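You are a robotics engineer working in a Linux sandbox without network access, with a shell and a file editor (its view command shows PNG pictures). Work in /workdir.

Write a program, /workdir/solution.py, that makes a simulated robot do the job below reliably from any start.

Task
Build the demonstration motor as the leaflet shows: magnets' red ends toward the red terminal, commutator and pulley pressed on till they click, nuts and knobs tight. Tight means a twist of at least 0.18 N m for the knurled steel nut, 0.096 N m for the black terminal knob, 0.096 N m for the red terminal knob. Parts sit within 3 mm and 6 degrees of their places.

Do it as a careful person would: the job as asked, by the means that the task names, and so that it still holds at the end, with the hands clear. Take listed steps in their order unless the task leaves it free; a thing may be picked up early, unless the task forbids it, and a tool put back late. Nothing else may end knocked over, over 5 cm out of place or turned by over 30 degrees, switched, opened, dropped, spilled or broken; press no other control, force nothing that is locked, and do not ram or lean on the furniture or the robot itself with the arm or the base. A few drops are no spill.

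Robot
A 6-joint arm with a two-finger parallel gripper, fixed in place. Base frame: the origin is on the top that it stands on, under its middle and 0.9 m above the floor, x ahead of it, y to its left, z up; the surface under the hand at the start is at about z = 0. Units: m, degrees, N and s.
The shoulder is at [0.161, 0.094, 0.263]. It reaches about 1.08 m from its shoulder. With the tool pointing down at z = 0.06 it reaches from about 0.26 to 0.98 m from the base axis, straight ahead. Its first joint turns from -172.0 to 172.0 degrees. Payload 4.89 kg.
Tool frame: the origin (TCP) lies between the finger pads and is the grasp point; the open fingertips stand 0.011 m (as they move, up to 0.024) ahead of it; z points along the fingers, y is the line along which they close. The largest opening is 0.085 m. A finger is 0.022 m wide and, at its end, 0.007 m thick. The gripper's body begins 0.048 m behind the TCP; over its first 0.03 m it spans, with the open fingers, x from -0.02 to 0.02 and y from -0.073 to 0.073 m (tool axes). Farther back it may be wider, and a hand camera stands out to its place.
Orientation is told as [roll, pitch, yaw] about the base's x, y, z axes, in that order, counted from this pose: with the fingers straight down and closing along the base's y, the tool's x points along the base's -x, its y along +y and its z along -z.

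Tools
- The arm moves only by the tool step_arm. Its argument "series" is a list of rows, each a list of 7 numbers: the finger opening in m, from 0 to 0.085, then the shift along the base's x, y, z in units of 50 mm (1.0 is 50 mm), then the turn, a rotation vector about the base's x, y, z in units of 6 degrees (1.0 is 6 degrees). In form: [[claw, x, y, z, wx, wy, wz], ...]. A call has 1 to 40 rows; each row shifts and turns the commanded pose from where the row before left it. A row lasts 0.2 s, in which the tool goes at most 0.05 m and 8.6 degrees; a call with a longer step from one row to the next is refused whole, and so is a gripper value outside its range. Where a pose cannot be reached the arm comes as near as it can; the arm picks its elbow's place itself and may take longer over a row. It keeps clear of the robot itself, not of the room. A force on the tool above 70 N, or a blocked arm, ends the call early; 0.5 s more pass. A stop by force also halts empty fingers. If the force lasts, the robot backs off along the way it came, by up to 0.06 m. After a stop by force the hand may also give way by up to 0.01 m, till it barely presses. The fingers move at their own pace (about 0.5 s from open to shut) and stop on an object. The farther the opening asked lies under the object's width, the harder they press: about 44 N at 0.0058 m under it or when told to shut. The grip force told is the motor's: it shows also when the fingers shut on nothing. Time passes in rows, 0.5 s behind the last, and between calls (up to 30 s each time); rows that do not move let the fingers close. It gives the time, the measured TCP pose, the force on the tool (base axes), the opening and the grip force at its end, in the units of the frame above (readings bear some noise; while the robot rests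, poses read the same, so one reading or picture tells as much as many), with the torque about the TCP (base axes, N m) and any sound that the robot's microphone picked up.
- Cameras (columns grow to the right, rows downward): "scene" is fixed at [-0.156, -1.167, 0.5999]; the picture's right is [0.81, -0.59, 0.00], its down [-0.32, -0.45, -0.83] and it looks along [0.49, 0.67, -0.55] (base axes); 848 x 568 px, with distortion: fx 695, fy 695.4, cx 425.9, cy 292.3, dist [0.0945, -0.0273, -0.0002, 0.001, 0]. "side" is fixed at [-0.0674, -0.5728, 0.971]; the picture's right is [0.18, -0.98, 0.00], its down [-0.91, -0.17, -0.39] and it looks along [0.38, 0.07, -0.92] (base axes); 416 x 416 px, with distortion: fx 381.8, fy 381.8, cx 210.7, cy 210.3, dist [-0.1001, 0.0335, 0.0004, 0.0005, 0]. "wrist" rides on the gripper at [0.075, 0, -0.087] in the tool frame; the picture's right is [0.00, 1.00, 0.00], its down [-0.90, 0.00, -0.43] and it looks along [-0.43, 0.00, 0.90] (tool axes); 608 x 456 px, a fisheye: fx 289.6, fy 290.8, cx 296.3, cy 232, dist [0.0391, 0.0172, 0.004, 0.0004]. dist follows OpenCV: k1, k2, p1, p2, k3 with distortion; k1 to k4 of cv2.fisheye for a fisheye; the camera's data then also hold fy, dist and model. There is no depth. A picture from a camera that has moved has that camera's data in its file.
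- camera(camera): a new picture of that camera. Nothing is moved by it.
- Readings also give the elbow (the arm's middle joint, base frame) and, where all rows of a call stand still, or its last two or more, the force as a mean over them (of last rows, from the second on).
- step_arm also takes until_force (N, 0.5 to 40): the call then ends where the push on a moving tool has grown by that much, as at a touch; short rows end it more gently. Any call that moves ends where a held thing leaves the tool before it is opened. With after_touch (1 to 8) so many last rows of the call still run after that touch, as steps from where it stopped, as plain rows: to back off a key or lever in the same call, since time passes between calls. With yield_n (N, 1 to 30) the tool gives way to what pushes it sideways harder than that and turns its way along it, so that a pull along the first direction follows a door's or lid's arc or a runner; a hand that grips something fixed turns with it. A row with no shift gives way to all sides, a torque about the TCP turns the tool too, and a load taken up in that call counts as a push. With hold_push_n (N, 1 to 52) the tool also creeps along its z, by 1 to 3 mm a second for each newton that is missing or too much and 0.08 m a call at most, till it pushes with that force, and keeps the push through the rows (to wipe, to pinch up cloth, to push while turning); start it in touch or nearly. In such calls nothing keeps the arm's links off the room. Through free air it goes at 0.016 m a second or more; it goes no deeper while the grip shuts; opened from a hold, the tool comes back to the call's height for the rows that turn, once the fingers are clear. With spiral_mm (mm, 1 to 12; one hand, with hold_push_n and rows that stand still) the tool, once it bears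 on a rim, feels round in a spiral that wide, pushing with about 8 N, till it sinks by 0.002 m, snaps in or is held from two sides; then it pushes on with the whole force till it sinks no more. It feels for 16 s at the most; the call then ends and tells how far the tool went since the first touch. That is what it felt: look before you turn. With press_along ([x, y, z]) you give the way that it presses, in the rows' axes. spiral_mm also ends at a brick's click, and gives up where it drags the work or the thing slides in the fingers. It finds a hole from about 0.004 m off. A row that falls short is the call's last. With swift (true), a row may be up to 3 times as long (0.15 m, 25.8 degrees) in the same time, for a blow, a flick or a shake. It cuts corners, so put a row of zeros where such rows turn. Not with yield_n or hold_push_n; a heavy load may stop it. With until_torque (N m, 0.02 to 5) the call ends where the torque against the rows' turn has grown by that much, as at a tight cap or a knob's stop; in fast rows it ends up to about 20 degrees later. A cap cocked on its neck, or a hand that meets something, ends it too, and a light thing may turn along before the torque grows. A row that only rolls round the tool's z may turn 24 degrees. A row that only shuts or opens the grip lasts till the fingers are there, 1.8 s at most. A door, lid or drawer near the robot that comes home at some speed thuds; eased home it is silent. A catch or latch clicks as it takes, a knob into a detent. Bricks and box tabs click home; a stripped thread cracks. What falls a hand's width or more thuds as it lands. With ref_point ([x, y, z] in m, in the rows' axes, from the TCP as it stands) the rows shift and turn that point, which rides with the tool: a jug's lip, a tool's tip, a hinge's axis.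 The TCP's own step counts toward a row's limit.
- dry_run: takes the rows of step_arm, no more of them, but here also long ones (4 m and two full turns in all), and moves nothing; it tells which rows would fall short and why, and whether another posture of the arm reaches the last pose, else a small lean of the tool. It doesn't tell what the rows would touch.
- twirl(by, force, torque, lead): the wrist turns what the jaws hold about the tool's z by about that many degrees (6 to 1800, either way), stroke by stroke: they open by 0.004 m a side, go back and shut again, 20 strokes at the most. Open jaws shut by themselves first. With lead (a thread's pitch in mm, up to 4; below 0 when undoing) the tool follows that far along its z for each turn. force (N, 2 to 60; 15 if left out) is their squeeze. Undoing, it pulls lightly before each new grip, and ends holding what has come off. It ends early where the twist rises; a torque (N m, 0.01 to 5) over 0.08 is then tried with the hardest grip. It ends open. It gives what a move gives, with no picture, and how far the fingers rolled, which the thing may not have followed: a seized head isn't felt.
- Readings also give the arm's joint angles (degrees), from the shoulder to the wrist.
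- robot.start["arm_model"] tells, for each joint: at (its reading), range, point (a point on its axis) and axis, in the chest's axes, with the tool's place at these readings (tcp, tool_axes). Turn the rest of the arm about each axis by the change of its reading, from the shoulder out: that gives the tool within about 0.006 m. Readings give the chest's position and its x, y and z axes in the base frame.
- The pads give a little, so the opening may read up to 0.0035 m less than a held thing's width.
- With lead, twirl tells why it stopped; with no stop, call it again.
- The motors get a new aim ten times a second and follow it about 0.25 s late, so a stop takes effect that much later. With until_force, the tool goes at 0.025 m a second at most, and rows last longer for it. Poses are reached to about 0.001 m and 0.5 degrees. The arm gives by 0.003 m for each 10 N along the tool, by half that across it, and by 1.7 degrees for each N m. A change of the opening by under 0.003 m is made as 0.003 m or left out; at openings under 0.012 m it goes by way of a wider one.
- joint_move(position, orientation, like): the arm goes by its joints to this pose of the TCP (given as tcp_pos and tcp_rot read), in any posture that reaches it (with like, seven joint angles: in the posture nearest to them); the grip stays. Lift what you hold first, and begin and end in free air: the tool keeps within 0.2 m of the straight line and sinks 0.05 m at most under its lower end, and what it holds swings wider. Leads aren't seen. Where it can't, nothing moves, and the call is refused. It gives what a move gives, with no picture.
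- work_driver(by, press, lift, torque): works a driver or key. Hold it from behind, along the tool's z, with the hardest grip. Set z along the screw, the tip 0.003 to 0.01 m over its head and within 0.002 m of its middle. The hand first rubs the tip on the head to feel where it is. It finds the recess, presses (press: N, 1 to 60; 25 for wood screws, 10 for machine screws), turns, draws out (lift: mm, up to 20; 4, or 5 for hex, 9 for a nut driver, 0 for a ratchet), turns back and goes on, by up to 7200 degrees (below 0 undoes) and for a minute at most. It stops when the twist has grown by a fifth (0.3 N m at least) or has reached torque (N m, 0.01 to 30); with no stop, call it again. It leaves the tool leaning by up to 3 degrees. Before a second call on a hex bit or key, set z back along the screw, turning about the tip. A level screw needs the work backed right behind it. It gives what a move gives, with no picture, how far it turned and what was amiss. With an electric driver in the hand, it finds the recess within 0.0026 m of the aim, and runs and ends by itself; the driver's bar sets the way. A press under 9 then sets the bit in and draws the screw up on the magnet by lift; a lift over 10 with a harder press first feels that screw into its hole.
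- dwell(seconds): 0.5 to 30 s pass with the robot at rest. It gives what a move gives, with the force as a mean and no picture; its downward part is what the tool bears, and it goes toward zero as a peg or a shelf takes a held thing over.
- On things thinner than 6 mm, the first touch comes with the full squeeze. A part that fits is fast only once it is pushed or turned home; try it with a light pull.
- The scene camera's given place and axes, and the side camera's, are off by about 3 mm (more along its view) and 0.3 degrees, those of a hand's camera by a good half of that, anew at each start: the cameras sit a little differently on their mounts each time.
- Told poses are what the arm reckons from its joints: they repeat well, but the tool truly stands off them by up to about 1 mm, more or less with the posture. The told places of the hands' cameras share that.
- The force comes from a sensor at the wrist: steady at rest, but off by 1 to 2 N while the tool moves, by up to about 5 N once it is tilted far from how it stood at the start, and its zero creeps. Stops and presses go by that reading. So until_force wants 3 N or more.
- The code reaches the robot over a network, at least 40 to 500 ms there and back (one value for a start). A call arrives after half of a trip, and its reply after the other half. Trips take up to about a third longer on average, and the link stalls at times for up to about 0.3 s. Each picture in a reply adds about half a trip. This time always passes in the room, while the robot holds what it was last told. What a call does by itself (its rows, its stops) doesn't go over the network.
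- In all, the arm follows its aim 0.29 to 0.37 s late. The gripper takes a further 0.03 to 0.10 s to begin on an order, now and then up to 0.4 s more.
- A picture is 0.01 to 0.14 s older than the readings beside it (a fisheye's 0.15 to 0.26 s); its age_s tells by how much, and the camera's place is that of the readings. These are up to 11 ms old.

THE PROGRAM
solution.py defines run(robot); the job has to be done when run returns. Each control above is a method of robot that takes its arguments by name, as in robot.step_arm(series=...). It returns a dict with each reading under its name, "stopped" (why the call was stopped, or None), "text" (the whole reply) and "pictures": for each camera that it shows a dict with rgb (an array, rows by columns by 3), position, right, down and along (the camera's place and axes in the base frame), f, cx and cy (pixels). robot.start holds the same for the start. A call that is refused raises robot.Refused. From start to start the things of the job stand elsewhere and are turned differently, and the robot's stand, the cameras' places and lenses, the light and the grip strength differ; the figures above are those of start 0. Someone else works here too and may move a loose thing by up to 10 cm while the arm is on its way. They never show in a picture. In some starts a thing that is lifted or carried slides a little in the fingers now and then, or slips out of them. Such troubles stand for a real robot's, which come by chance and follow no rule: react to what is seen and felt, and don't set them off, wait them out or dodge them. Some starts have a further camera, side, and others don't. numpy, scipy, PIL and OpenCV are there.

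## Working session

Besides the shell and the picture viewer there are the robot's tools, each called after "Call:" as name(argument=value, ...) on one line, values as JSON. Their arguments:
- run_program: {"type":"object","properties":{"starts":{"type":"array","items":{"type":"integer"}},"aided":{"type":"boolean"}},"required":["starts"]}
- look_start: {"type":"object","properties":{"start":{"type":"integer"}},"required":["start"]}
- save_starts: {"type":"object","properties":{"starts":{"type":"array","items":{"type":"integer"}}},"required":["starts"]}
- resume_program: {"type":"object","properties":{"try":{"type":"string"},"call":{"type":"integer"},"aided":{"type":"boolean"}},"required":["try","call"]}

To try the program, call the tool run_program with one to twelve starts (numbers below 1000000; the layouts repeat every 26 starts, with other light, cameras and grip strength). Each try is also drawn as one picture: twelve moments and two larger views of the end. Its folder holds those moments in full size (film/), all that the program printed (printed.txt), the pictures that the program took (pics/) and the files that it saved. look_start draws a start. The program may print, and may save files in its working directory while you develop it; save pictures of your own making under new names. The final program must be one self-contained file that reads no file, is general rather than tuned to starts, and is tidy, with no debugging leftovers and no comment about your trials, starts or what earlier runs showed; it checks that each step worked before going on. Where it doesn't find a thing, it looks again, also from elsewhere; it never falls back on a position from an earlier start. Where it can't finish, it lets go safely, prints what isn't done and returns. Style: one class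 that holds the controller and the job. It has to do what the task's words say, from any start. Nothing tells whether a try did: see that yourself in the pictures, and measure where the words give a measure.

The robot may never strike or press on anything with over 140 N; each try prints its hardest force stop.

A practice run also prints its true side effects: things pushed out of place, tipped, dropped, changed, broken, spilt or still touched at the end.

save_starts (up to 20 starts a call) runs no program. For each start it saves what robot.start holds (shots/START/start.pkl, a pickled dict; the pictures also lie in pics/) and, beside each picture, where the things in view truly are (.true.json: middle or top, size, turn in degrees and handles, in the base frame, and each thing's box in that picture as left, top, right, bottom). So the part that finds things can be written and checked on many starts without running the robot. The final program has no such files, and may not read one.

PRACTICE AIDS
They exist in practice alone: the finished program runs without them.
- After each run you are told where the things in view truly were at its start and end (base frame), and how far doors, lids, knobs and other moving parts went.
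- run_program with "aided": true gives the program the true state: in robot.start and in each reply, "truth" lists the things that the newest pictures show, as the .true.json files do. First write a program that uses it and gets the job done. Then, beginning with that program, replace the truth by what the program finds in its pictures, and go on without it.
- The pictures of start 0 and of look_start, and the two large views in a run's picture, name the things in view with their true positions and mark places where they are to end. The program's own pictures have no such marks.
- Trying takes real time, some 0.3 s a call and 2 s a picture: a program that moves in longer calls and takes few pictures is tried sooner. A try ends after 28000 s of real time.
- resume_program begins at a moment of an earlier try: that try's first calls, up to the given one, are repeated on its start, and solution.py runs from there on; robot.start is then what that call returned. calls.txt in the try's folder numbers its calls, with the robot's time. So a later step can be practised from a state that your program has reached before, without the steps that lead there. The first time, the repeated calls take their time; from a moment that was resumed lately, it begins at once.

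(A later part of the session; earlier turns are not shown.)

```bash
cd /workdir/dev; cat hdr.py p1_geom.py
```

```text
from collections import namedtuple
from functools import cached_property, lru_cache

import cv2
import numpy as np
from scipy.spatial import ConvexHull
from scipy.spatial.transform import Rotation

MM = 0.001
UP = np.array([0.0, 0.0, 1.0])


# ---------------------------------------------------------------- poses

def frame(place=(0, 0, 0), turn=(0, 0, 0)):
    """4 x 4 pose from a place and a rotation vector in degrees."""
    pose = np.eye(4)
    pose[:3, :3] = cv2.Rodrigues(np.radians(np.asarray(turn, float)))[0]
    pose[:3, 3] = place
    return pose


def flat(x=0.0, y=0.0, z=0.0, yaw=0.0):
    return frame((x, y, z), (0, 0, yaw))


def inverse(pose):
    return np.linalg.inv(pose)


def apply(pose, points):
    return np.asarray(points, float) @ pose[:3, :3].T + pose[:3, 3]


def shifted(pose, by):
    moved = pose.copy()
    moved[:3, 3] += by
    return moved


def turned(pose, turn, about):
    """The pose turned by a rotation vector (degrees) about a point."""
    return frame(about, turn) @ frame(-np.asarray(about, float)) @ pose


def turn_between(a, b):
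    return Rotation.from_matrix(b[:3, :3] @ a[:3, :3].T).as_rotvec(degrees=True)


def yaw_of(pose):
    return np.degrees(np.arctan2(pose[1, 0], pose[0, 0]))


def tilt_of(pose):
    return np.degrees(np.arccos(np.clip(pose[2, 2], -1, 1)))


def wrapped(angle):
    return (angle + 180) % 360 - 180


def norm(v):
    return np.linalg.norm(v, axis=-1)


def unit(v):
    return v / (norm(v)[..., None] + 1e-12)


def sphere(count):
    """Directions spread evenly over the sphere."""
    k = np.arange(count) + 0.5
    z = 1 - 2 * k / count
    a = k * np.pi * (3 - np.sqrt(5))
    return np.c_[np.sqrt(1 - z * z) * np.cos(a), np.sqrt(1 - z * z) * np.sin(a), z]


# ---------------------------------------------------------------- shapes (drawn in mm)

Prism = namedtuple("Prism", "outline low high paint cap pose")


def prism(outline, low, high, paint, cap=None, at=(0, 0, 0), turn=(0, 0, 0)):
    return Prism(np.asarray(outline, float) * MM, low * MM, high * MM, paint, cap or paint,
                 frame(np.asarray(at) * MM, turn))


def rod(diameter, low, high, paint, sides=24, **where):
    a = np.arange(sides) * 2 * np.pi / sides
    return prism(np.c_[np.cos(a), np.sin(a)] * diameter / 2, low, high, paint, **where)


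def block(length, width, low, high, paint, **where):
    corners = np.array([[1, 1], [-1, 1], [-1, -1], [1, -1]]) * [length / 2, width / 2]
    return prism(corners, low, high, paint, **where)


def spot(diameter, height, paint, facing=1, **where):
    """A round mark on a face that looks up (or down)."""
    low, high = sorted((height - 0.5 * facing, height + 0.1 * facing))
    return rod(diameter, low, high, paint, sides=16, **where)


def fence(length, width, wall, low, high, paint, at=(0, 0, 0), yaw=0.0):
    """Four walls round a pocket of this inner size."""
    place = flat(*at, yaw)
    walls = []
    for side in (1, -1):
        walls.append(block(wall, width + 2 * wall, low, high, paint, turn=(0, 0, yaw),
                           at=apply(place, (side * (length + wall) / 2, 0, 0))))
        walls.append(block(length + wall, wall, low, high - 0.05, paint, turn=(0, 0, yaw),
                           at=apply(place, (0, side * (width + wall) / 2, 0))))
    return walls


class Solid:
    """Convex pieces, each given by its bounding planes."""

    def __init__(self, hulls):
        self.hulls = hulls
        self.planes = np.vstack(hulls)
        self.first_plane = np.cumsum([0] + [len(hull) for hull in hulls[:-1]])

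    def piece_distances(self, points):
        return np.maximum.reduceat(points @ self.planes[:, :3].T + self.planes[:, 3], self.first_plane, axis=1)

    def distance(self, points):
        """Lower bound of each point's distance from the body; negative inside."""
        return self.piece_distances(points).min(1)

    def hides(self, points, eye, owner=None):
        """Which of the points the body hides from the eye; a point's own piece doesn't count."""
        if not len(points):
            return np.zeros(0, bool)
        height = points @ self.planes[:, :3].T + self.planes[:, 3] + 0.3 * MM
        climb = (eye - points) @ self.planes[:, :3].T
        crossing = -height / np.where(np.abs(climb) < 1e-9, 1e-9, climb)
        falling = climb <= -1e-9
        enter = np.maximum.reduceat(np.where(falling, crossing, 0.0), self.first_plane, axis=1)
        leave = np.minimum.reduceat(np.where(falling, 1.0, crossing), self.first_plane, axis=1)
        through = np.maximum(enter, 0) < np.minimum(leave, 1)
        if owner is not None:
            through[np.arange(len(points)), owner] = False
        return through.any(1)


class Shape(Solid):
    """A rigid body made of prisms, with samples of its edges and of its painted faces."""

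    def __init__(self, prisms, step=1.5):
        super().__init__([self.bounding_planes(p) for p in prisms])
        self.prisms = prisms
        self.corners = [apply(p.pose, [(*xy, z) for xy in p.outline for z in (p.low, p.high)]) for p in prisms]
        self.centres = np.array([corners.mean(0) for corners in self.corners])
        self.radii = np.array([norm(corners - corners.mean(0)).max() for corners in self.corners])
        self.edges = self.outer([self.edge_samples(p, step * MM) for p in prisms])
        self.faces = self.outer([self.face_samples(p, step * MM) for p in prisms])
        self.few_edges, self.few_faces = self.some(self.edges, 150), self.some(self.faces, 200)
        self.points = np.vstack(self.corners)
        self.low, self.high = self.points.min(0), self.points.max(0)
        self.middle = (self.low + self.high) / 2
        self.radius = norm(self.points - self.middle).max()

    @staticmethod
    def bounding_planes(p):
        hull = ConvexHull(p.outline).equations
        normals = np.vstack([np.c_[hull[:, :2], np.zeros(len(hull))], UP, -UP]) @ p.pose[:3, :3].T
        return np.c_[normals, np.r_[hull[:, 2], -p.high, p.low] - normals @ p.pose[:3, 3]]

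    @staticmethod
    def spread(length, step):
        count = max(1, int(round(length / step)))
        return (np.arange(count) + 0.5) / count

    @classmethod
    def edge_samples(cls, p, step):
        corners = np.c_[p.outline, np.zeros(len(p.outline))]
        sides = np.roll(corners, -1, 0) - corners
        outward = unit(np.cross(sides, UP))
        rows = []
        for i, (corner, side) in enumerate(zip(corners, sides)):
            for start, run, left, right in ((corner + p.high * UP, side, outward[i], UP),
                                            (corner + p.low * UP, side, outward[i], -UP),
                                            (corner + p.low * UP, (p.high - p.low) * UP, outward[i - 1], outward[i])):
                t = cls.spread(norm(run), step)
                rows += [np.r_[start + k * run, run / len(t), left, right] for k in t]
        rows = np.array(rows)
        turn = p.pose[:3, :3].T
        return dict(point=apply(p.pose, rows[:, :3]), run=rows[:, 3:6] @ turn,
                    left=rows[:, 6:9] @ turn, right=rows[:, 9:] @ turn)

    @classmethod
    def face_samples(cls, p, step):
        corners = np.c_[p.outline, np.zeros(len(p.outline))]
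        points, areas, paints = [], [], []
        heights = p.low + (p.high - p.low) * cls.spread(p.high - p.low, step)
        for corner, side in zip(corners, np.roll(corners, -1, 0) - corners):
            t = cls.spread(norm(side), step)
            points += [corner + k * side + z * UP for k in t for z in heights]
            count = len(t) * len(heights)
            areas += [np.cross(side, UP) * (p.high - p.low) / count] * count
            paints += [p.paint] * count
        low, size = p.outline.min(0), np.ptp(p.outline, axis=0)
        contour = (p.outline / MM).astype(np.float32)
        grid = [low + size * (a, b) for a in cls.spread(size[0], step) for b in cls.spread(size[1], step)]
        grid = [g for g in grid if cv2.pointPolygonTest(contour, tuple(g / MM), False) > 0]
        for z, facing in ((p.high, 1), (p.low, -1)):
            points += [np.r_[g, z] for g in grid]
            areas += [facing * UP * cv2.contourArea(contour) * MM * MM / len(grid)] * len(grid)
            paints += [p.cap] * len(grid)
        return dict(point=apply(p.pose, points), area=np.array(areas) @ p.pose[:3, :3].T, paint=np.array(paints))

    def outer(self, samples):
        """Joins the prisms' samples and drops those that lie inside another prism."""
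        owner = np.concatenate([np.full(len(s["point"]), i) for i, s in enumerate(samples)])
        joined = {key: np.concatenate([s[key] for s in samples]) for key in samples[0]}
        depth = self.piece_distances(joined["point"])
        depth[np.arange(len(owner)), owner] = 1
        keep = depth.min(1) > -0.02 * MM
        return {key: value[keep] for key, value in dict(joined, owner=owner).items()}

    @staticmethod
    def some(samples, count):
        picked = np.random.default_rng(0).permutation(len(samples["point"]))[:count]
        return {key: value[picked] for key, value in samples.items()}

    def drawn_edges(self, eye):
        """Indices of the edge samples that show as an outline or a crease from the eye."""
        e = self.edges
        sight = eye - e["point"]
        left, right = (sight * e["left"]).sum(1) > 0, (sight * e["right"]).sum(1) > 0
        sharp = (e["left"] * e["right"]).sum(1) < 0.85
        drawn = np.flatnonzero((left != right) | (sharp & left & right))
        return drawn[~self.hides(e["point"][drawn], eye, e["owner"][drawn])]

    def shown_faces(self, eye):
        """Indices of the face samples that show from the eye."""
        f = self.faces
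        facing = np.flatnonzero(((eye - f["point"]) * f["area"]).sum(1) > 0)
        return facing[~self.hides(f["point"][facing], eye, f["owner"][facing])]
```

```bash
cd /workdir/dev; cat p2_models.py
```

```text
# ---------------------------------------------------------------- the kit and the bench (mm)

TABLE, WOOD, PAPER, GREEN, BRASS, YELLOW, COPPER, RED, BLUE, IRON, STEEL, WHITE, CREAM, DARK, ANY = range(15)

PLATE = 20.0
BRUSH_ANGLE = 50.0
BRUSH_PLACES = [side * 58 * np.array([np.cos(np.radians(BRUSH_ANGLE)), np.sin(np.radians(BRUSH_ANGLE))])
                for side in (1, -1)]


def base_prisms():
    """The base: x runs toward the red terminal, y away from the terminals."""
    prisms = [block(229, 135, 5, PLATE, GREEN), rod(26.2, PLATE - 1, PLATE + 6.2, GREEN), spot(20.8, PLATE + 6.2, GREEN)]
    for side, brush_place in zip((1, -1), BRUSH_PLACES):
        prisms += fence(17.6, 39.4, 2.2, PLATE - 1, PLATE + 6.2, GREEN, at=(side * 29, 0, 0))
        prisms += fence(56.6, 25.5, 2.2, PLATE - 1, PLATE + 22.2, GREEN, at=(side * 74, 0, 0))
        prisms += fence(19.4, 19.4, 2.2, PLATE - 1, PLATE + 10.2, GREEN, at=(*brush_place, 0), yaw=BRUSH_ANGLE)
        prisms += [block(57.7, 26.7, PLATE - 1, PLATE + 18, GREEN, at=(side * 74, 0, 0)),
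                   rod(5.6, PLATE - 1, PLATE + 101.5, STEEL, sides=12, at=(0, side * 52, 0)),
                   rod(13.4, PLATE - 1, PLATE + 7.8, BRASS, at=(side * 96, -48, 0)),
                   rod(4, PLATE, PLATE + 19.7, BRASS, sides=12, at=(side * 96, -48, 0)),
                   block(14, 14, PLATE - 1, PLATE + 0.1, RED if side > 0 else DARK, at=(side * 76, -54, 0))]
    return prisms


def shoe_prisms():
    hollow = [(-8 + 4 * (1 - (y / 13) ** 2), y) for y in np.linspace(13, -13, 7)]
    return [prism([(8, -18), (8, 18), (-8, 18)] + hollow + [(-8, -18)], 0, 46, IRON)]


ALONG_X, ALONG_Y, ALONG_Z = np.eye(3)
HALF_TURNS = {"x": (180, 0, 0), "y": (0, 180, 0), "z": (0, 0, 180)}


class Kind:
    """A sort of thing. Its frame has the origin in the middle of its underside and z up as it is meant to stand.

    paints: those that give it away in a picture.
    same: the half turns that leave it looking the same; "round" for any turn about z.
    pinches: (width, point between the fingers, line along which they close; None for any line round z).
    """

    def __init__(self, name, prisms, paints, same=(), pinches=(), count=1, step=1.5):
        self.name, self.paints, self.count = name, paints, count
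        self.shape = Shape(prisms, step)
        self.pinches = [(width * MM, np.array(point) * MM, line) for width, point, line in pinches]
        self.round = "round" in same
        self.flips = [np.eye(4)] + [turned(np.eye(4), HALF_TURNS[axis], self.shape.middle)
                                    for axis in same if axis in HALF_TURNS]
        faces = self.shape.faces
        painted = np.isin(faces["paint"], paints)
        self.heart = np.average(faces["point"][painted], 0, norm(faces["area"][painted]))
        self.girth = faces["point"][painted].std(0)

    def angle_between(self, a, b):
        """The least turn, in degrees, that makes the thing at one pose look as at the other."""
        turns = [a[:3, :3].T @ b[:3, :3] @ flip[:3, :3] for flip in self.flips]
        return np.degrees(np.arccos(np.clip(max(t[2, 2] if self.round else (t.trace() - 1) / 2 for t in turns), -1, 1)))


def knob_kind(name, paint):
    return Kind(name, [rod(20, 0, 17, paint), spot(6, 0, DARK, facing=-1)], [paint], ["round"], [(20, (0, 0, 11), None)])


BASE = Kind("base", base_prisms(), [GREEN], step=3)
LEAFLET = Kind("leaflet", [block(424, 3, 0, 297, PAPER, at=(0, 1.5, 0), turn=(-29, 0, 0))], [PAPER], count=2, step=8)
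PLAIN_TRAY = Kind("tray", [block(131, 279, 0, 9, WOOD), rod(16, 8, 25, WOOD, at=(36, 106, 0)),
                           spot(8, 25, DARK, at=(36, 106, 0))], [WOOD], step=4)
FITTED_TRAY = Kind("tray with holders",
                   [block(131, 279, 0, 9, WOOD), rod(20, 8, 17, WOOD, at=(-37.6, -55, 0)), spot(13, 17, DARK, at=(-37.6, -55, 0))]
                   + [wall for y in (7.5, 62.5) for wall in fence(19, 19, 2, 8, 19, WOOD, at=(-37.8, y, 0))]
                   + [block(32, 8, 8, 18, WOOD, at=(38, y, 0)) for y in (-28, 28)], [WOOD], step=4)
RACK = Kind("rack", [block(105, 250, 0, 18, WOOD), block(34, 40, 17, 44, ANY, at=(26, 93, 0))]
            + [block(18, 38, 17, 44, ANY, at=(x, y, 0)) for x in (-26, 26) for y in (-93, -31, 31, 93)][:-1], [WOOD], step=4)
PEDESTAL = Kind("pedestal", [block(290, 365, 0, 104, DARK, at=(25, -38, 0))], [DARK], step=30)

CUP = Kind("bearing cup", [rod(17.7, 0, 20, BRASS), spot(8.4, 20, DARK)], [BRASS], ["round"], [(17.7, (0, 0, 14), None)])
SHOE = Kind("pole shoe", shoe_prisms(), [IRON], ["x"],
            [(36, (0, 0, z), ALONG_Y) for z in (34, 23, 12)] + [(16, (0, 0, z), ALONG_X) for z in (34, 12)]
            + [(46, (0, 0, 23), ALONG_Z)], count=2)
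MAGNET = Kind("bar magnet", [block(27.5, 21.8, 0, 16, paint, at=(x, 0, 0)) for x, paint in ((13.75, RED), (-13.75, BLUE))],
              [RED, BLUE], ["x"],
              [(22, (x, 0, 11), ALONG_Y) for x in (0, -12, 12)] + [(55, (0, 0, 8), ALONG_X), (16, (0, 0, 8), ALONG_Z)], count=2)
ROTOR = Kind("rotor", [rod(6, 0, 118, STEEL, sides=12), rod(40.4, 24.5, 40, COPPER), rod(32.2, 20.5, 44.5, COPPER),
                       rod(12, 40, 47.5, WHITE)], [COPPER], ["round"],
             [(6, (0, 0, z), None) for z in (104, 80, 60)] + [(40.4, (0, 0, 32), None)])
COMMUTATOR = Kind("commutator", [rod(22, 0, 16, COPPER), spot(18.6, 16, WHITE), spot(8.6, 16.1, DARK), spot(8, 0, DARK, facing=-1)],
                  [COPPER, WHITE], ["round"], [(21.6, (0, 0, 10), None)])
BRUSH = Kind("brush holder", [block(16, 16, 0, 67, DARK), block(38.8, 5.8, 57, 62, BRASS, at=(-19.4, 0, 0)),
                              block(8, 5, 57, 62, IRON, at=(-42, 0, 0)), rod(7, 66, 69, BRASS, sides=12)], [DARK], [],
             [(16, (0, 0, z), ALONG_Y) for z in (56, 36)] + [(16, (0, 0, 30), ALONG_X)], count=2)
PILLAR = Kind("pillar", [rod(16.1, 0, 78, CREAM), spot(7.5, 78, DARK), spot(7.5, 0, DARK, facing=-1)], [CREAM], ["round", "x"],
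              [(15.7, (0, 0, z), None) for z in (66, 39, 12)], count=2)
BRIDGE = Kind("bridge", [block(24, 128, 0, 8, STEEL)]
              + [spot(size, z, DARK, facing=1 if z else -1, at=(0, y, 0))
                 for size, y in ((12.5, 0), (7, 52), (7, -52)) for z in (8, 0)], [STEEL], ["x", "y", "z"],
              [(24, (0, y, 4), ALONG_X) for y in (0, -20, 20)] + [(8, (0, 20, 4), ALONG_Z)])
BUSH = Kind("flanged bush", [rod(19.8, 7, 18, BRASS), rod(12, 0, 7.5, BRASS), spot(8, 18, DARK), spot(6.5, 0, DARK, facing=-1)],
            [BRASS], ["round"], [(19.7, (0, 0, 14), None)])
NUT = Kind("knurled nut", [rod(26, 4, 13.5, STEEL), rod(14, 0, 4.5, STEEL), spot(7.2, 13.5, DARK), spot(7.2, 0, DARK, facing=-1)],
           [STEEL, IRON], ["round"], [(25.3, (0, 0, 9), None), (13.5, (0, 0, 6.7), ALONG_Z)], count=2)
PULLEY = Kind("pulley", [rod(36, 14.5, 18, YELLOW), rod(36, 8, 11.5, YELLOW), rod(33, 9, 17, DARK), rod(17, 0, 9, DARK)],
              [YELLOW], ["round"], [(36, (0, 0, 13), None), (18, (0, 0, 9), ALONG_Z)])
RED_KNOB = knob_kind("red knob", RED)
BLACK_KNOB = knob_kind("black knob", DARK)
PARTS = [BRIDGE, MAGNET, ROTOR, BRUSH, PILLAR, SHOE, PULLEY, NUT, COMMUTATOR, RED_KNOB, BLACK_KNOB, BUSH, CUP]


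class Thing:
    """A shape at a pose in the robot's frame."""

    def __init__(self, shape, pose, kind=None):
        self.shape, self.pose, self.kind = shape, pose, kind

    @property
    def middle(self):
        return apply(self.pose, self.shape.middle)


# ---------------------------------------------------------------- the hand

HAND_DOWN = np.diag([-1.0, 1.0, -1.0, 1.0])
FULLY_OPEN = 0.085


def tip_reach(opening):
    """How far the fingertips stand ahead of the TCP at this opening."""
    return np.sqrt(0.0571 ** 2 - (opening / 2 - 0.0049) ** 2) - 0.0325


@lru_cache(maxsize=None)
def hand_shape(opening_mm, whole=True):
    """The fingers in the tool frame; if whole, with the camera and the last link of the arm."""
    inner, tip = opening_mm / 2, tip_reach(opening_mm * MM) / MM
    wide, back = 60 + 0.12 * opening_mm, -66 - 0.15 * opening_mm
    finger = [([(inner, tip), (inner, tip - 38), (inner + 7, tip - 38), (inner + 7, tip)], 11),
              ([(inner + 6, tip - 4), (inner + 6, tip - 44), (inner + 13.5, tip - 44), (inner + 13.5, tip - 4)], 9),
              ([(inner + 2, tip - 36), (inner + 2, tip - 50), (inner + 32, tip - 50), (inner + 32, tip - 42),
                (inner + 13.5, tip - 35)], 14),
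              ([(inner + 2, tip - 40), (5, -80), (20, -86), (inner + 14, tip - 40)], 20),
              ([(inner + 20, tip - 45), (25, -90), (wide, back - 18), (wide + 2, back), (inner + 33, tip - 45)], 14)]
    prisms = [prism((np.array(outline) * [side, 1])[::side], -half, half, DARK, turn=[120 / 3 ** 0.5] * 3)
              for outline, half in finger for side in (1, -1)]
    prisms.append(block(40, 50, -80, -50, DARK))
    if whole:
        prisms += [rod(77, -160, -80, DARK), rod(88, -295, -159, DARK), block(21, 34, -118, -82, DARK, at=(-45.5, 0, 0)),
                   block(36, 32, -114, -78, DARK, at=(79, 0, 0)), block(30, 20, -128, -98, DARK, at=(50, 0, 0))]
    return Shape(prisms, step=5)
```

```bash
cd /workdir/dev; cat p3_vision.py
```

```text
# ---------------------------------------------------------------- pictures

TABLE_COLOUR = np.array([170.0, 152.0, 126.0])
SHADE_LOW, SHADE_STEP, SHADE_BINS = np.array([2.3, -0.9, -1.9]), np.array([0.15, 0.025, 0.025]), (26, 112, 120)

# For each paint, blobs of (share, three mean tones, their three spreads) once the picture is balanced.
PAINTS = {
    TABLE: [(0.90, 5.01, 0.11, -0.18, 0.16, 0.020, 0.025), (0.10, 4.67, 0.12, -0.20, 0.19, 0.022, 0.026)],
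    WOOD: [(0.51, 4.87, 0.28, -0.42, 0.19, 0.023, 0.041), (0.49, 4.56, 0.31, -0.48, 0.23, 0.027, 0.038)],
    PAPER: [(1.00, 4.98, 0.08, -0.10, 0.21, 0.018, 0.023)],
    GREEN: [(0.89, 4.14, -0.34, -0.18, 0.30, 0.056, 0.032), (0.11, 4.41, -0.16, -0.16, 0.27, 0.109, 0.046)],
    BRASS: [(0.73, 4.24, 0.34, -1.12, 0.20, 0.029, 0.146), (0.16, 3.77, 0.53, -1.32, 0.18, 0.088, 0.189),
            (0.11, 5.24, 0.14, -0.79, 0.17, 0.073, 0.245)],
    YELLOW: [(0.82, 4.60, 0.35, -1.42, 0.15, 0.021, 0.129), (0.18, 4.95, 0.28, -0.89, 0.12, 0.026, 0.077)],
    COPPER: [(0.54, 4.10, 0.76, -0.70, 0.25, 0.045, 0.067), (0.25, 4.15, 0.59, -0.51, 0.47, 0.101, 0.103),
             (0.21, 4.12, 0.35, -0.22, 0.28, 0.115, 0.093)],
    RED: [(0.45, 4.32, 1.13, -0.12, 0.18, 0.099, 0.044), (0.37, 4.88, 0.57, -0.06, 0.28, 0.254, 0.028),
          (0.17, 3.65, 1.04, -0.25, 0.19, 0.179, 0.095)],
    BLUE: [(0.81, 4.40, -0.26, 0.50, 0.34, 0.099, 0.081), (0.19, 5.10, -0.02, 0.14, 0.24, 0.035, 0.066)],
    IRON: [(0.59, 3.84, 0.10, -0.15, 0.25, 0.032, 0.040), (0.32, 4.44, 0.04, -0.00, 0.26, 0.025, 0.030),
           (0.08, 3.85, 0.27, -0.36, 0.17, 0.041, 0.078)],
    STEEL: [(0.75, 5.06, 0.06, -0.04, 0.19, 0.020, 0.023), (0.16, 5.48, 0.03, -0.02, 0.15, 0.021, 0.025),
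            (0.09, 4.46, 0.21, -0.29, 0.18, 0.092, 0.122)],
    WHITE: [(0.66, 5.32, 0.10, -0.17, 0.14, 0.023, 0.026), (0.34, 5.04, 0.13, -0.19, 0.19, 0.026, 0.024)],
    CREAM: [(0.82, 4.84, 0.14, -0.25, 0.19, 0.024, 0.032), (0.18, 4.53, 0.18, -0.30, 0.19, 0.027, 0.037)],
    DARK: [(0.77, 3.49, 0.19, -0.20, 0.29, 0.066, 0.099), (0.23, 3.88, 0.06, -0.04, 0.33, 0.031, 0.039)],
}


def tones(rgb):
    """Brightness, and red and blue against green, all as logarithms."""
    logs = np.log(rgb + 10.0)
    return np.stack([logs.mean(-1), logs[..., 0] - logs[..., 1], logs[..., 2] - logs[..., 1]], -1)


@lru_cache(maxsize=None)
def paint_table():
    """For each paint and shade: from -1, surely another paint, to 1, surely this one."""
    shades = SHADE_LOW + SHADE_STEP * (np.indices(SHADE_BINS).reshape(3, -1).T + 0.5)
    density = np.full((ANY, len(shades)), 1e-3)
    for paint, blobs in PAINTS.items():
        for share, *blob in blobs:
            middle, spread = np.array(blob[:3]), np.array(blob[3:])
            offness = (((shades - middle) / spread) ** 2).sum(1)
            density[paint] += share / 15.75 / spread.prod() * (1 + offness / 10) ** -6.5
    common = np.full(ANY, 0.02)
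    common[[TABLE, WOOD, GREEN, PAPER]] = 0.45, 0.2, 0.1, 0.05
    odds = density / (common @ density + 0.01 - common[:, None] * density)
    return np.vstack([np.clip(np.log(odds) / 2.5, -1, 1), np.zeros(len(shades))]).astype(np.float32)


class View:
    """A picture with its camera. A picture of the hand's camera also knows the tool's pose and opening."""

    def __init__(self, picture, tool=None, opening=FULLY_OPEN):
        self.picture, self.tool, self.opening = picture, tool, opening
        self.smooth = cv2.GaussianBlur(picture["rgb"].astype(np.float32), (0, 0), 0.6)
        self.focal = np.array([picture["f"], picture.get("fy", picture["f"])])
        self.centre = np.array([picture["cx"], picture["cy"]])
        self.lens = np.r_[picture.get("dist", []), np.zeros(5)]
        self.fisheye = picture.get("model") == "fisheye"
        self.size = np.array(self.smooth.shape[1::-1])
        self.shade = None
        self.mount(np.zeros(6))
        self.lit = np.zeros(self.size[::-1], np.uint8)
        self.lit[3:-3, 3:-3] = 1
        if self.fisheye:
            self.lit *= norm(np.indices(self.size).T - self.centre) < 1.06 * self.focal[0]
        self.clear = self.lit.copy()
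        if tool is not None:
            for piece in hand_shape(round(opening / MM), False).corners:
                outline = cv2.convexHull(self.project(apply(tool, piece)).astype(np.int32))
                cv2.fillConvexPoly(self.clear, outline, 0)
                cv2.polylines(self.clear, [outline], True, 0, 11)

    def mount(self, offset):
        """Sets how the camera sits off its told place: a shift and a turn (radians) in its own axes."""
        told = Rotation.from_matrix(np.array([self.picture[k] for k in ("right", "down", "along")]).T)
        self.eye = self.picture["position"] + told.apply(offset[:3])
        self.axes = (told * Rotation.from_rotvec(offset[3:])).as_matrix()

    def project(self, points):
        x, y, z = np.moveaxis((points - self.eye) @ self.axes, -1, 0)
        k = self.lens
        if self.fisheye:
            radius = np.hypot(x, y) + 1e-12
            angle = np.arctan2(radius, z)
            scale = angle / radius * np.polyval([k[3], k[2], k[1], k[0], 1], angle * angle)
            return np.stack([x * scale, y * scale], -1) * self.focal + self.centre
        x, y = (np.clip(v / np.maximum(z, 1e-6), -1.2, 1.2) for v in (x, y))
        square = x * x + y * y
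        scale = np.polyval([k[4], k[1], k[0], 1], square)
        return np.stack([x * scale + 2 * k[2] * x * y + k[3] * (square + 2 * x * x),
                         y * scale + 2 * k[3] * x * y + k[2] * (square + 2 * y * y)], -1) * self.focal + self.centre

    def pixel(self, spots):
        """Index of the pixels at these spots; spots outside fall on the border, which is never clear."""
        column, row = (np.clip(spots[..., k] + 0.5, 0, self.size[k] - 1).astype(int) for k in (0, 1))
        return row, column

    def sees(self, points):
        return self.clear[self.pixel(self.project(points))] > 0

    def balance(self, table):
        """Sorts the pixels into shades, given the colour that the table has for this camera."""
        rgb = self.smooth * (TABLE_COLOUR / table).astype(np.float32)
        first = tones(rgb[::4, ::4]) - tones(TABLE_COLOUR)
        bare = (norm(first[..., 1:]) < 0.04) & (np.abs(first[..., 0]) < 0.6) & (self.clear[::4, ::4] > 0)
        if bare.mean() > 0.03:
            rgb *= np.exp(-np.percentile(first[bare, 0], 70))
        bins = ((tones(rgb) - SHADE_LOW) / SHADE_STEP).astype(int)
        self.shade = np.ravel_multi_index(np.moveaxis(bins, -1, 0), SHADE_BINS, mode="clip").astype(np.int32)
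        self.balanced = rgb

    def blockers(self, things, middle, radius):
        """The pieces of these things that may stand between the eye and a ball."""
        sight, hulls = middle - self.eye, []
        for thing in things:
            centres = apply(thing.pose, thing.shape.centres) - self.eye
            along = np.clip(centres @ sight / (sight @ sight), 0, 1)
            near = np.flatnonzero(norm(centres - along[:, None] * sight) < thing.shape.radii + radius)
            hulls += [thing.shape.hulls[k] @ inverse(thing.pose) for k in near]
        return Solid(hulls) if hulls else None

    @cached_property
    def slopes(self):
        """Each pixel's structure tensor, on a scale where 1 is a plain edge."""
        dx, dy = (cv2.Sobel(self.smooth, -1, *order, scale=1 / 8) for order in ((1, 0), (0, 1)))
        plain = 7 + 0.1 * self.smooth.mean(-1, keepdims=True)
        return np.stack([(a * b).sum(-1) for a, b in ((dx, dx), (dx, dy), (dy, dy))], -1) / plain ** 2

    def edges_at(self, spots, normals):
        """How plain an edge with this normal lies at each spot (0 to 1)."""
        xx, xy, yy = np.moveaxis(self.slopes[self.pixel(spots)], -1, 0)
        x, y = np.moveaxis(normals, -1, 0)
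        across = np.clip(xx * x * x + 2 * xy * x * y + yy * y * y, 0, xx + yy)
        return np.clip(np.sqrt(across) - np.sqrt(xx + yy - across), 0, 1)

    def edges_near(self, spots, normals, reach):
        """For each spot: how far along its normal the likeliest edge lies, and how plain it is (0 to 1)."""
        steps = np.arange(-reach - 1, reach + 1.01, 0.5)
        line = (spots[:, None] + steps[:, None] * normals[:, None]).astype(np.float32)
        profile = cv2.remap(self.smooth, line[..., 0], line[..., 1], cv2.INTER_CUBIC, borderMode=cv2.BORDER_REPLICATE)
        slope = norm(profile[:, 2:] - profile[:, :-2])
        before, here, after, steps = slope[:, :-2], slope[:, 1:-1], slope[:, 2:], steps[2:-2]
        merit = ((here >= before) & (here > after)) * np.sqrt(here) * np.exp(-(steps / reach) ** 2)
        best = np.arange(len(spots)), merit.argmax(1)
        bend = np.minimum((before - 2 * here + after)[best], -1e-6)
        offset = steps[best[1]] + np.clip(0.25 * (before - after)[best] / bend, -0.25, 0.25)
        contrast = (here[best] - 2.5) / (5 + 0.1 * profile.mean((1, 2)))
        return offset, np.clip(contrast, 0, 1) * (merit[best] > 0)


class Sighting:
    """One thing in one picture, with whatever may hide it."""

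    def __init__(self, thing, view, others=(), held=False):
        self.shape, self.view = thing.shape, view
        self.usable = view.lit if held else view.clear
        fingers = [Thing(hand_shape(round(view.opening / MM), False), view.tool)] if held else []
        self.blockers = view.blockers([*others, *fingers], thing.middle, thing.shape.radius + 5 * MM)

    def open_to_view(self, points):
        spots = self.view.project(points)
        seen = self.usable[self.view.pixel(spots)] > 0
        if self.blockers:
            seen[seen] = ~self.blockers.hides(points[seen], self.view.eye)
        return seen, spots[seen]

    def edges(self, pose, reach):
        """The visible edge samples: place, normal in the picture, length in pixels, offset found, plainness."""
        drawn = self.shape.drawn_edges(apply(inverse(pose), self.view.eye))
        points = apply(pose, self.shape.edges["point"][drawn])
        seen, spots = self.open_to_view(points)
        if not seen.any():
            return None
        points = points[seen]
        run = self.view.project(points + self.shape.edges["run"][drawn[seen]] @ pose[:3, :3].T) - spots
        normals = unit(run)[:, ::-1] * [1, -1]
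        return points, normals, np.minimum(norm(run), 4), *self.view.edges_near(spots, normals, reach)

    def match(self, pose):
        """Sums over the visible edges (length, length borne out) and faces (area, area of the right paint)."""
        found = self.edges(pose, 2.0)
        if found is None:
            return np.zeros(4)
        _, _, length, offset, plain = found
        faces, eye = self.shape.faces, apply(inverse(pose), self.view.eye)
        shown = self.shape.shown_faces(eye)
        seen, spots = self.open_to_view(apply(pose, faces["point"][shown]))
        shown = shown[seen]
        sight = eye - faces["point"][shown]
        area = (sight * faces["area"][shown]).sum(1) / norm(sight) ** 3 * self.view.focal.prod()
        paint = paint_table()[faces["paint"][shown], self.view.shade[self.view.pixel(spots)]]
        return np.array([length.sum(), length @ (plain * np.exp(-(offset / 1.2) ** 2)), area.sum(), area @ paint])


class Outline:
    """A shape's edges just as one picture shows them, to follow the thing closely in later pictures."""

    def __init__(self, sighting, pose):
        shape, eye = sighting.shape, apply(inverse(pose), sighting.view.eye)
        self.middle, self.radius = shape.middle, shape.radius
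        drawn = shape.drawn_edges(eye)
        drawn = drawn[sighting.open_to_view(apply(pose, shape.edges["point"][drawn]))[0]]
        points, normals, _, offset, plain = sighting.edges(pose, 2.0)
        aside = unit(np.cross(shape.edges["point"][drawn] - eye, shape.edges["run"][drawn]))
        pixels = ((sighting.view.project(points + MM * aside @ pose[:3, :3].T) - sighting.view.project(points)) * normals).sum(1)
        keep = (plain > 0.3) & (np.abs(pixels) > 0.2)
        self.edges = dict(point=shape.edges["point"][drawn][keep] + MM * aside[keep] * (offset / pixels)[keep, None],
                          run=shape.edges["run"][drawn][keep])

    def drawn_edges(self, eye):
        return np.arange(len(self.edges["point"]))


def likeness(sightings, pose):
    """How well the pictures bear out the edges (0 to 1) and the paint (-1 to 1) of a thing at this pose."""
    length, borne_out, area, painted = sum((s.match(pose) for s in sightings), np.zeros(4))
    return borne_out / (length + 10), painted / (area + 10)


def fit_edges(sightings, pose, spread, reaches, axes=np.eye(3), mount=None):
    """Moves the pose till the shape's edges lie on those in the pictures.

    spread: how far it may be off along (mm) and about (degrees) the given axes. reaches: how many pixels far each
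    round looks. With mount, the camera's own offset is found too and written into it.
    """
    shape = sightings[0].shape
    pivot, start = apply(pose, shape.middle), pose
    scale = np.r_[np.multiply(spread[:3], MM), np.radians(spread[3:]), np.repeat([2 * MM, 0.005], 3) * (mount is not None)]
    state = np.zeros(12)
    if mount is not None:
        state[6:] = mount / scale[6:]
    for reach in reaches:
        rows, offsets, weights = [], [], []
        for sighting in sightings:
            found, view = sighting.edges(pose, reach), sighting.view
            if found is None:
                continue
            points, normals, length, offset, plain = found
            spots = view.project(points + np.vstack([np.zeros(3), 1e-5 * np.eye(3)])[:, None])
            slope = ((spots[1:] - spots[0]) * normals).sum(-1).T / 1e-5
            rows.append(np.c_[slope @ axes, np.cross(points - apply(pose, shape.middle), slope) @ axes,
                              -slope @ view.axes, -np.cross(points - view.eye, slope) @ view.axes] * scale)
            offsets.append(offset)
            weights.append(length * plain / 3)
        if not rows:
            break
        rows, offsets, weights = np.vstack(rows), np.concatenate(offsets), np.concatenate(weights)
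        step = np.zeros(12)
        for tolerance in (0.8 * reach, 0.5 * reach, 0.3 * reach, 0.3 * reach):
            trust = weights / (1 + ((offsets - rows @ step) / tolerance) ** 2)
            step = np.linalg.solve(rows.T @ (rows * trust[:, None]) + np.eye(12), rows.T @ (trust * offsets) - state)
        state += step
        change = state * scale
        pose = shifted(turned(start, np.degrees(axes @ change[3:6]), pivot), axes @ change[:3])
        if mount is not None:
            mount[:] = change[6:]
            for sighting in sightings:
                sighting.view.mount(mount)
    return pose
```

```bash
cd /workdir/dev; cat p4_arm.py p4b_find.py
```

```text
# ---------------------------------------------------------------- the arm

def thinned(points, cell):
    return points[np.unique(np.floor(points / cell).astype(int), axis=0, return_index=True)[1]]


@lru_cache(maxsize=None)
def hand_probes(opening_mm):
    """Points on the fingers and, fewer, on the rest of the hand."""
    shape = hand_shape(opening_mm)
    points = np.vstack([shape.edges["point"], shape.faces["point"]])
    fingers = points[:, 2] > -0.04
    return thinned(points[fingers], 4 * MM), thinned(points[~fingers], 11 * MM)


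class Posture:
    """The arm with its elbow up, for one tool pose or many."""

    SHOULDER = np.array([0.06, 0.0, 0.263])
    UPPER, FORE, SIDE, LINK, TOOL = 0.425, 0.392, 0.134, 0.1, 0.242
    MAST = np.array([-0.1, -0.18])
    MAST_GAPS = np.array([0.117, 0.1, 0.086, 0.088, 0.104, 0.09, 0.15])

    def __init__(self, tool):
        x, z = tool[..., :3, 0], tool[..., :3, 2]
        wrist = tool[..., :3, 3] - self.TOOL * z - self.SHOULDER
        radius = np.maximum(norm(wrist[..., :2]), self.SIDE)
        swing = np.arctan2(wrist[..., 1], wrist[..., 0]) - np.arcsin(self.SIDE / radius)
        ahead = np.stack([np.cos(swing), np.sin(swing), 0 * swing], -1)
        left = np.cross(UP, ahead)
        link = unit(np.cross(z, left))
        end = wrist - self.LINK * link - self.SIDE * left
        span = norm(end)
        cosine = (span ** 2 + self.UPPER ** 2 - self.FORE ** 2) / (2 * span * self.UPPER)
        lift = np.arctan2((end * ahead).sum(-1), end[..., 2]) - np.arccos(np.clip(cosine, -1, 1))
        elbow = self.UPPER * (np.sin(lift)[..., None] * ahead + np.cos(lift)[..., None] * UP)
        self.swing = np.degrees(swing)
        self.roll = np.degrees(np.arctan2((np.cross(x, link) * z).sum(-1), -(x * link).sum(-1)))
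        self.spare = self.UPPER + self.FORE - span
        forearm = [end + k * (elbow - end) for k in np.linspace(0, 1, 6)]
        gaps = norm((np.stack(forearm + [elbow + self.SIDE * left], -2) + self.SHOULDER)[..., :2] - self.MAST)
        self.mast_gap = (gaps - self.MAST_GAPS).min(-1)
        self.possible = ((self.spare > 0.003) & (span > 0.17) & (np.abs(self.roll) < 170) & (radius > 0.23)
                         & (np.abs((z * left).sum(-1)) < 0.9) & (self.mast_gap > 0))
        self.links = np.stack(forearm[:3] + [end + k * left for k in (0.07, self.SIDE)]
                              + [wrist - self.LINK * link / 2], -2) + self.SHOULDER


# ---------------------------------------------------------------- free space

class Terrain:
    """The height of the things on the bench over a square round a point."""

    MARGINS = (1.5 * MM, 4 * MM, 8 * MM, 14 * MM)

    def __init__(self, things, centre, half=0.3, cell=MM):
        self.cell, self.corner, self.size = cell, np.asarray(centre[:2]) - half, int(2 * half / cell)
        self.heights = np.zeros((self.size, self.size), np.float32)
        self.grown = {}
        for thing in things:
            for corners, hull in zip(thing.shape.corners, thing.shape.hulls):
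                self.add(apply(thing.pose, corners), hull @ inverse(thing.pose))

    def add(self, corners, hull):
        cells = (corners[:, :2] - self.corner) / self.cell
        low, high = (np.clip(bound, 0, self.size).astype(int) for bound in (cells.min(0), cells.max(0) + 2))
        if (high <= low).any():
            return
        x, y = (self.corner[k] + self.cell * np.arange(low[k], high[k]) for k in (0, 1))
        top, bottom = np.full((len(x), len(y)), 1.0), np.full((len(x), len(y)), -1.0)
        for a, b, c, d in hull:
            level = -(a * x[:, None] + b * y + d - 0.4 * self.cell * np.hypot(a, b)) / (c if abs(c) > 1e-6 else 1e-6)
            top, bottom = (np.minimum(top, level), bottom) if c > -1e-6 else (top, np.maximum(bottom, level))
        patch = self.heights[low[0]:high[0], low[1]:high[1]]
        np.maximum(patch, np.where(top >= bottom, top, 0), out=patch, casting="unsafe")

    def under(self, points, margin=0.0):
        """The greatest height within margin of each point."""
        reach = int(round(margin / self.cell))
        if reach not in self.grown:
            disc = cv2.getStructuringElement(cv2.MORPH_ELLIPSE, (2 * reach + 1,) * 2)
            self.grown[reach] = cv2.dilate(self.heights, disc)
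        cells = np.clip((points[..., :2] - self.corner) / self.cell + 0.5, 0, self.size - 1).astype(int)
        return self.grown[reach][cells[..., 0], cells[..., 1]]

    def headroom(self, poses, points, margin):
        """For each pose, how far the lowest of the points that ride on it stays above the terrain."""
        placed = points @ poses[:, :3, :3].transpose(0, 2, 1) + poses[:, None, :3, 3]
        return (placed[..., 2] - self.under(placed, margin)).min(1)

    def room(self, tools, openings, best=3):
        """For each tool pose: 0 where the hand would touch something, up to best where it has ample room."""
        grade = np.zeros(len(tools), int)
        alive = np.arange(len(tools))
        for level in range(best):
            for which, above in enumerate((1.5 * MM, 3 * MM)):
                for opening in openings:
                    probes = hand_probes(round(opening / MM))[which]
                    alive = alive[self.headroom(tools[alive], probes, self.MARGINS[level + which]) > above]
            grade[alive] += 1
        return grade


def lean_of(tools):
    return np.degrees(np.arccos(np.clip(-tools[..., 2, 2], -1, 1)))


Grasps = namedtuple("Grasps", "tool width bite pinch")


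@lru_cache(maxsize=None)
def grasps_of(kind):
    """Ways to hold a part, as tool poses in its own frame; bite is how far the tips pass the pinch point."""
    rows = []
    for number, (width, point, line) in enumerate(kind.pinches):
        lines = [line, -line] if line is not None else [flat(yaw=a)[:3, 0] for a in range(0, 360, 10)]
        for y in lines:
            for pitch in np.arange(0, 360, 7.5):
                z = frame(turn=y * pitch)[:3, :3] @ (ALONG_X if abs(y[2]) > 0.5 else -UP)
                for bite in (3 * MM, 5 * MM, 7 * MM, 11 * MM):
                    tool = np.eye(4)
                    tool[:3] = np.c_[np.cross(y, z), y, z, point + z * (bite - tip_reach(width))]
                    rows.append((tool, width, bite, number))
    return Grasps(*map(np.array, zip(*rows)))


# ---------------------------------------------------------------- finding things

class Sweep:
    """The shades that some pictures show at the points of a box over the bench."""

    def __init__(self, views, pose, low, high, cell, heights):
        self.cell, self.yaw = cell, yaw_of(pose)
        grid = np.meshgrid(*(np.arange(a, b, cell) for a, b in zip(low, high)), heights, indexing="ij")
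        self.points = apply(pose, np.stack(grid, -1))
        self.shades = []
        for view in views:
            pixels = view.pixel(view.project(self.points))
            weight = view.clear[pixels] * np.clip(0.25 / norm(self.points - view.eye), 0.5, 1) ** 2
            self.shades.append((np.flatnonzero(weight), weight[weight > 0], view.shade[pixels][weight > 0]))

    def evidence(self, paints):
        """For each point, how well the pictures agree that it has one of these paints (-1 to 1)."""
        table = paint_table()[paints].max(0)
        total, weights = np.zeros((2, self.points.size // 3), np.float32)
        for seen, weight, shade in self.shades:
            total[seen] += weight * table[shade]
            weights[seen] += weight
        return (total / (weights + 0.3)).reshape(self.points.shape[:3])

    def places(self, kind, free, count):
        """The likeliest places for the heart of a thing of this kind among the free points."""
        size = np.sort(kind.girth)[1] / self.cell
        evidence = np.where(free, self.evidence(kind.paints), -1) + 1
        evidence = cv2.GaussianBlur(evidence, (0, 0), 0.8 * size).reshape(evidence.shape)
        places = []
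        while len(places) < count and evidence.max() > 0.35:
            places.append(self.points[np.unravel_index(evidence.argmax(), evidence.shape)])
            evidence[norm(self.points - places[-1]) < 3 * size * self.cell] = 0
        return places

    def footprint(self, kind, free):
        """The pose at which a large thing's outline fits best round a patch of its paint, and how well it does."""
        evidence = np.where(free, self.evidence(kind.paints), 0)[..., 0].clip(0, 1).astype(np.float32)
        half = (kind.shape.high - kind.shape.low)[:2] / 2
        reach = int((norm(half) + 0.02) / self.cell)
        offsets = np.moveaxis(np.mgrid[-reach:reach + 1, -reach:reach + 1], 0, -1) * self.cell
        best = -np.inf, None
        for yaw in np.arange(0, 180, 2):
            outside = (np.abs(offsets @ flat(yaw=yaw)[:2, :2]) - half).max(-1)
            stencil = np.clip(-outside / self.cell, -0.5, 0.5) * (outside < 0.02)
            fits = cv2.filter2D(evidence, -1, stencil / stencil[stencil > 0].sum(), borderType=cv2.BORDER_CONSTANT)
            if fits.max() > best[0]:
                x, y, _ = self.points[np.unravel_index(fits.argmax(), fits.shape)][0]
                best = fits.max(), flat(x, y, 0, yaw + self.yaw)
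        return best


def rough_scores(shape, poses, views):
    """A quick measure, for many poses at once, of how much of the pictures a shape accounts for."""
    turns, places = poses[:, :3, :3].transpose(0, 2, 1), poses[:, None, :3, 3]
    faces, edges = shape.few_faces, shape.few_edges
    scores = np.zeros(len(poses))
    for view in views:
        eye = (view.eye - places) @ poses[:, :3, :3]
        area = np.maximum((unit(eye - faces["point"]) * faces["area"]).sum(-1), 0)
        pixels = view.pixel(view.project(faces["point"] @ turns + places))
        paint = paint_table()[faces["paint"], view.shade[pixels]] * view.clear[pixels]
        scores += 4 * (area * paint).sum(1) / norm(faces["area"]).sum()
        left, right = (((eye - edges["point"]) * edges[side]).sum(-1) > 0 for side in ("left", "right"))
        spots = view.project(edges["point"] @ turns + places)
        normals = unit(view.project((edges["point"] + edges["run"]) @ turns + places) - spots)[..., ::-1] * [1, -1]
        scores += ((left != right) * view.edges_at(spots, normals)).sum(1) / ((left != right).sum(1) + 1)
    return scores / len(views)


@lru_cache(maxsize=None)
def attitudes(kind, upright):
    """Orientations to start a search from, each with the kind's heart at the origin."""
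    if upright:
        turns = [flat(yaw=yaw) for yaw in ([0] if kind.round else range(0, 360, 10))]
    else:
        tips = [frame(turn=unit(np.cross(UP, axis)) * np.degrees(np.arccos(axis[2]))) for axis in sphere(100)]
        turns = [tip @ flat(yaw=yaw) for tip in tips for yaw in ([0] if kind.round else range(0, 360, 24))]
    return np.array(turns) @ frame(-kind.heart)


def rough_poses(kind, place, views, upright, spread, count):
    """A few poses near a place that account best for the pictures, found by ever smaller random steps."""
    dice = np.random.default_rng(0)
    poses = frame(place) @ attitudes(kind, upright)
    order, chosen = np.argsort(-rough_scores(kind.shape, poses, views)), []
    for pose in poses[order[:200]]:
        if len(chosen) < count and all(kind.angle_between(pose, other) > 35 for other in chosen):
            chosen.append(pose)
    best, tries = np.array(chosen), 40
    for size in (1, 1, 0.7, 0.5, 0.35, 0.25, 0.15):
        steps = dice.normal(size=(len(best), tries, 6)) * size * np.r_[np.multiply(spread[:3], MM), np.radians(spread[3:])]
        steps[:, 0] = 0
        poses = np.repeat(best @ frame(kind.heart), tries, 0)
        poses[:, :3, :3] = Rotation.from_rotvec(steps[..., 3:].reshape(-1, 3)).as_matrix() @ poses[:, :3, :3]
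        poses[:, :3, 3] += steps[..., :3].reshape(-1, 3)
        poses = poses @ frame(-kind.heart)
        winners = rough_scores(kind.shape, poses, views).reshape(-1, tries).argmax(1)
        best = poses[np.arange(len(best)) * tries + winners]
    return list(best)
```

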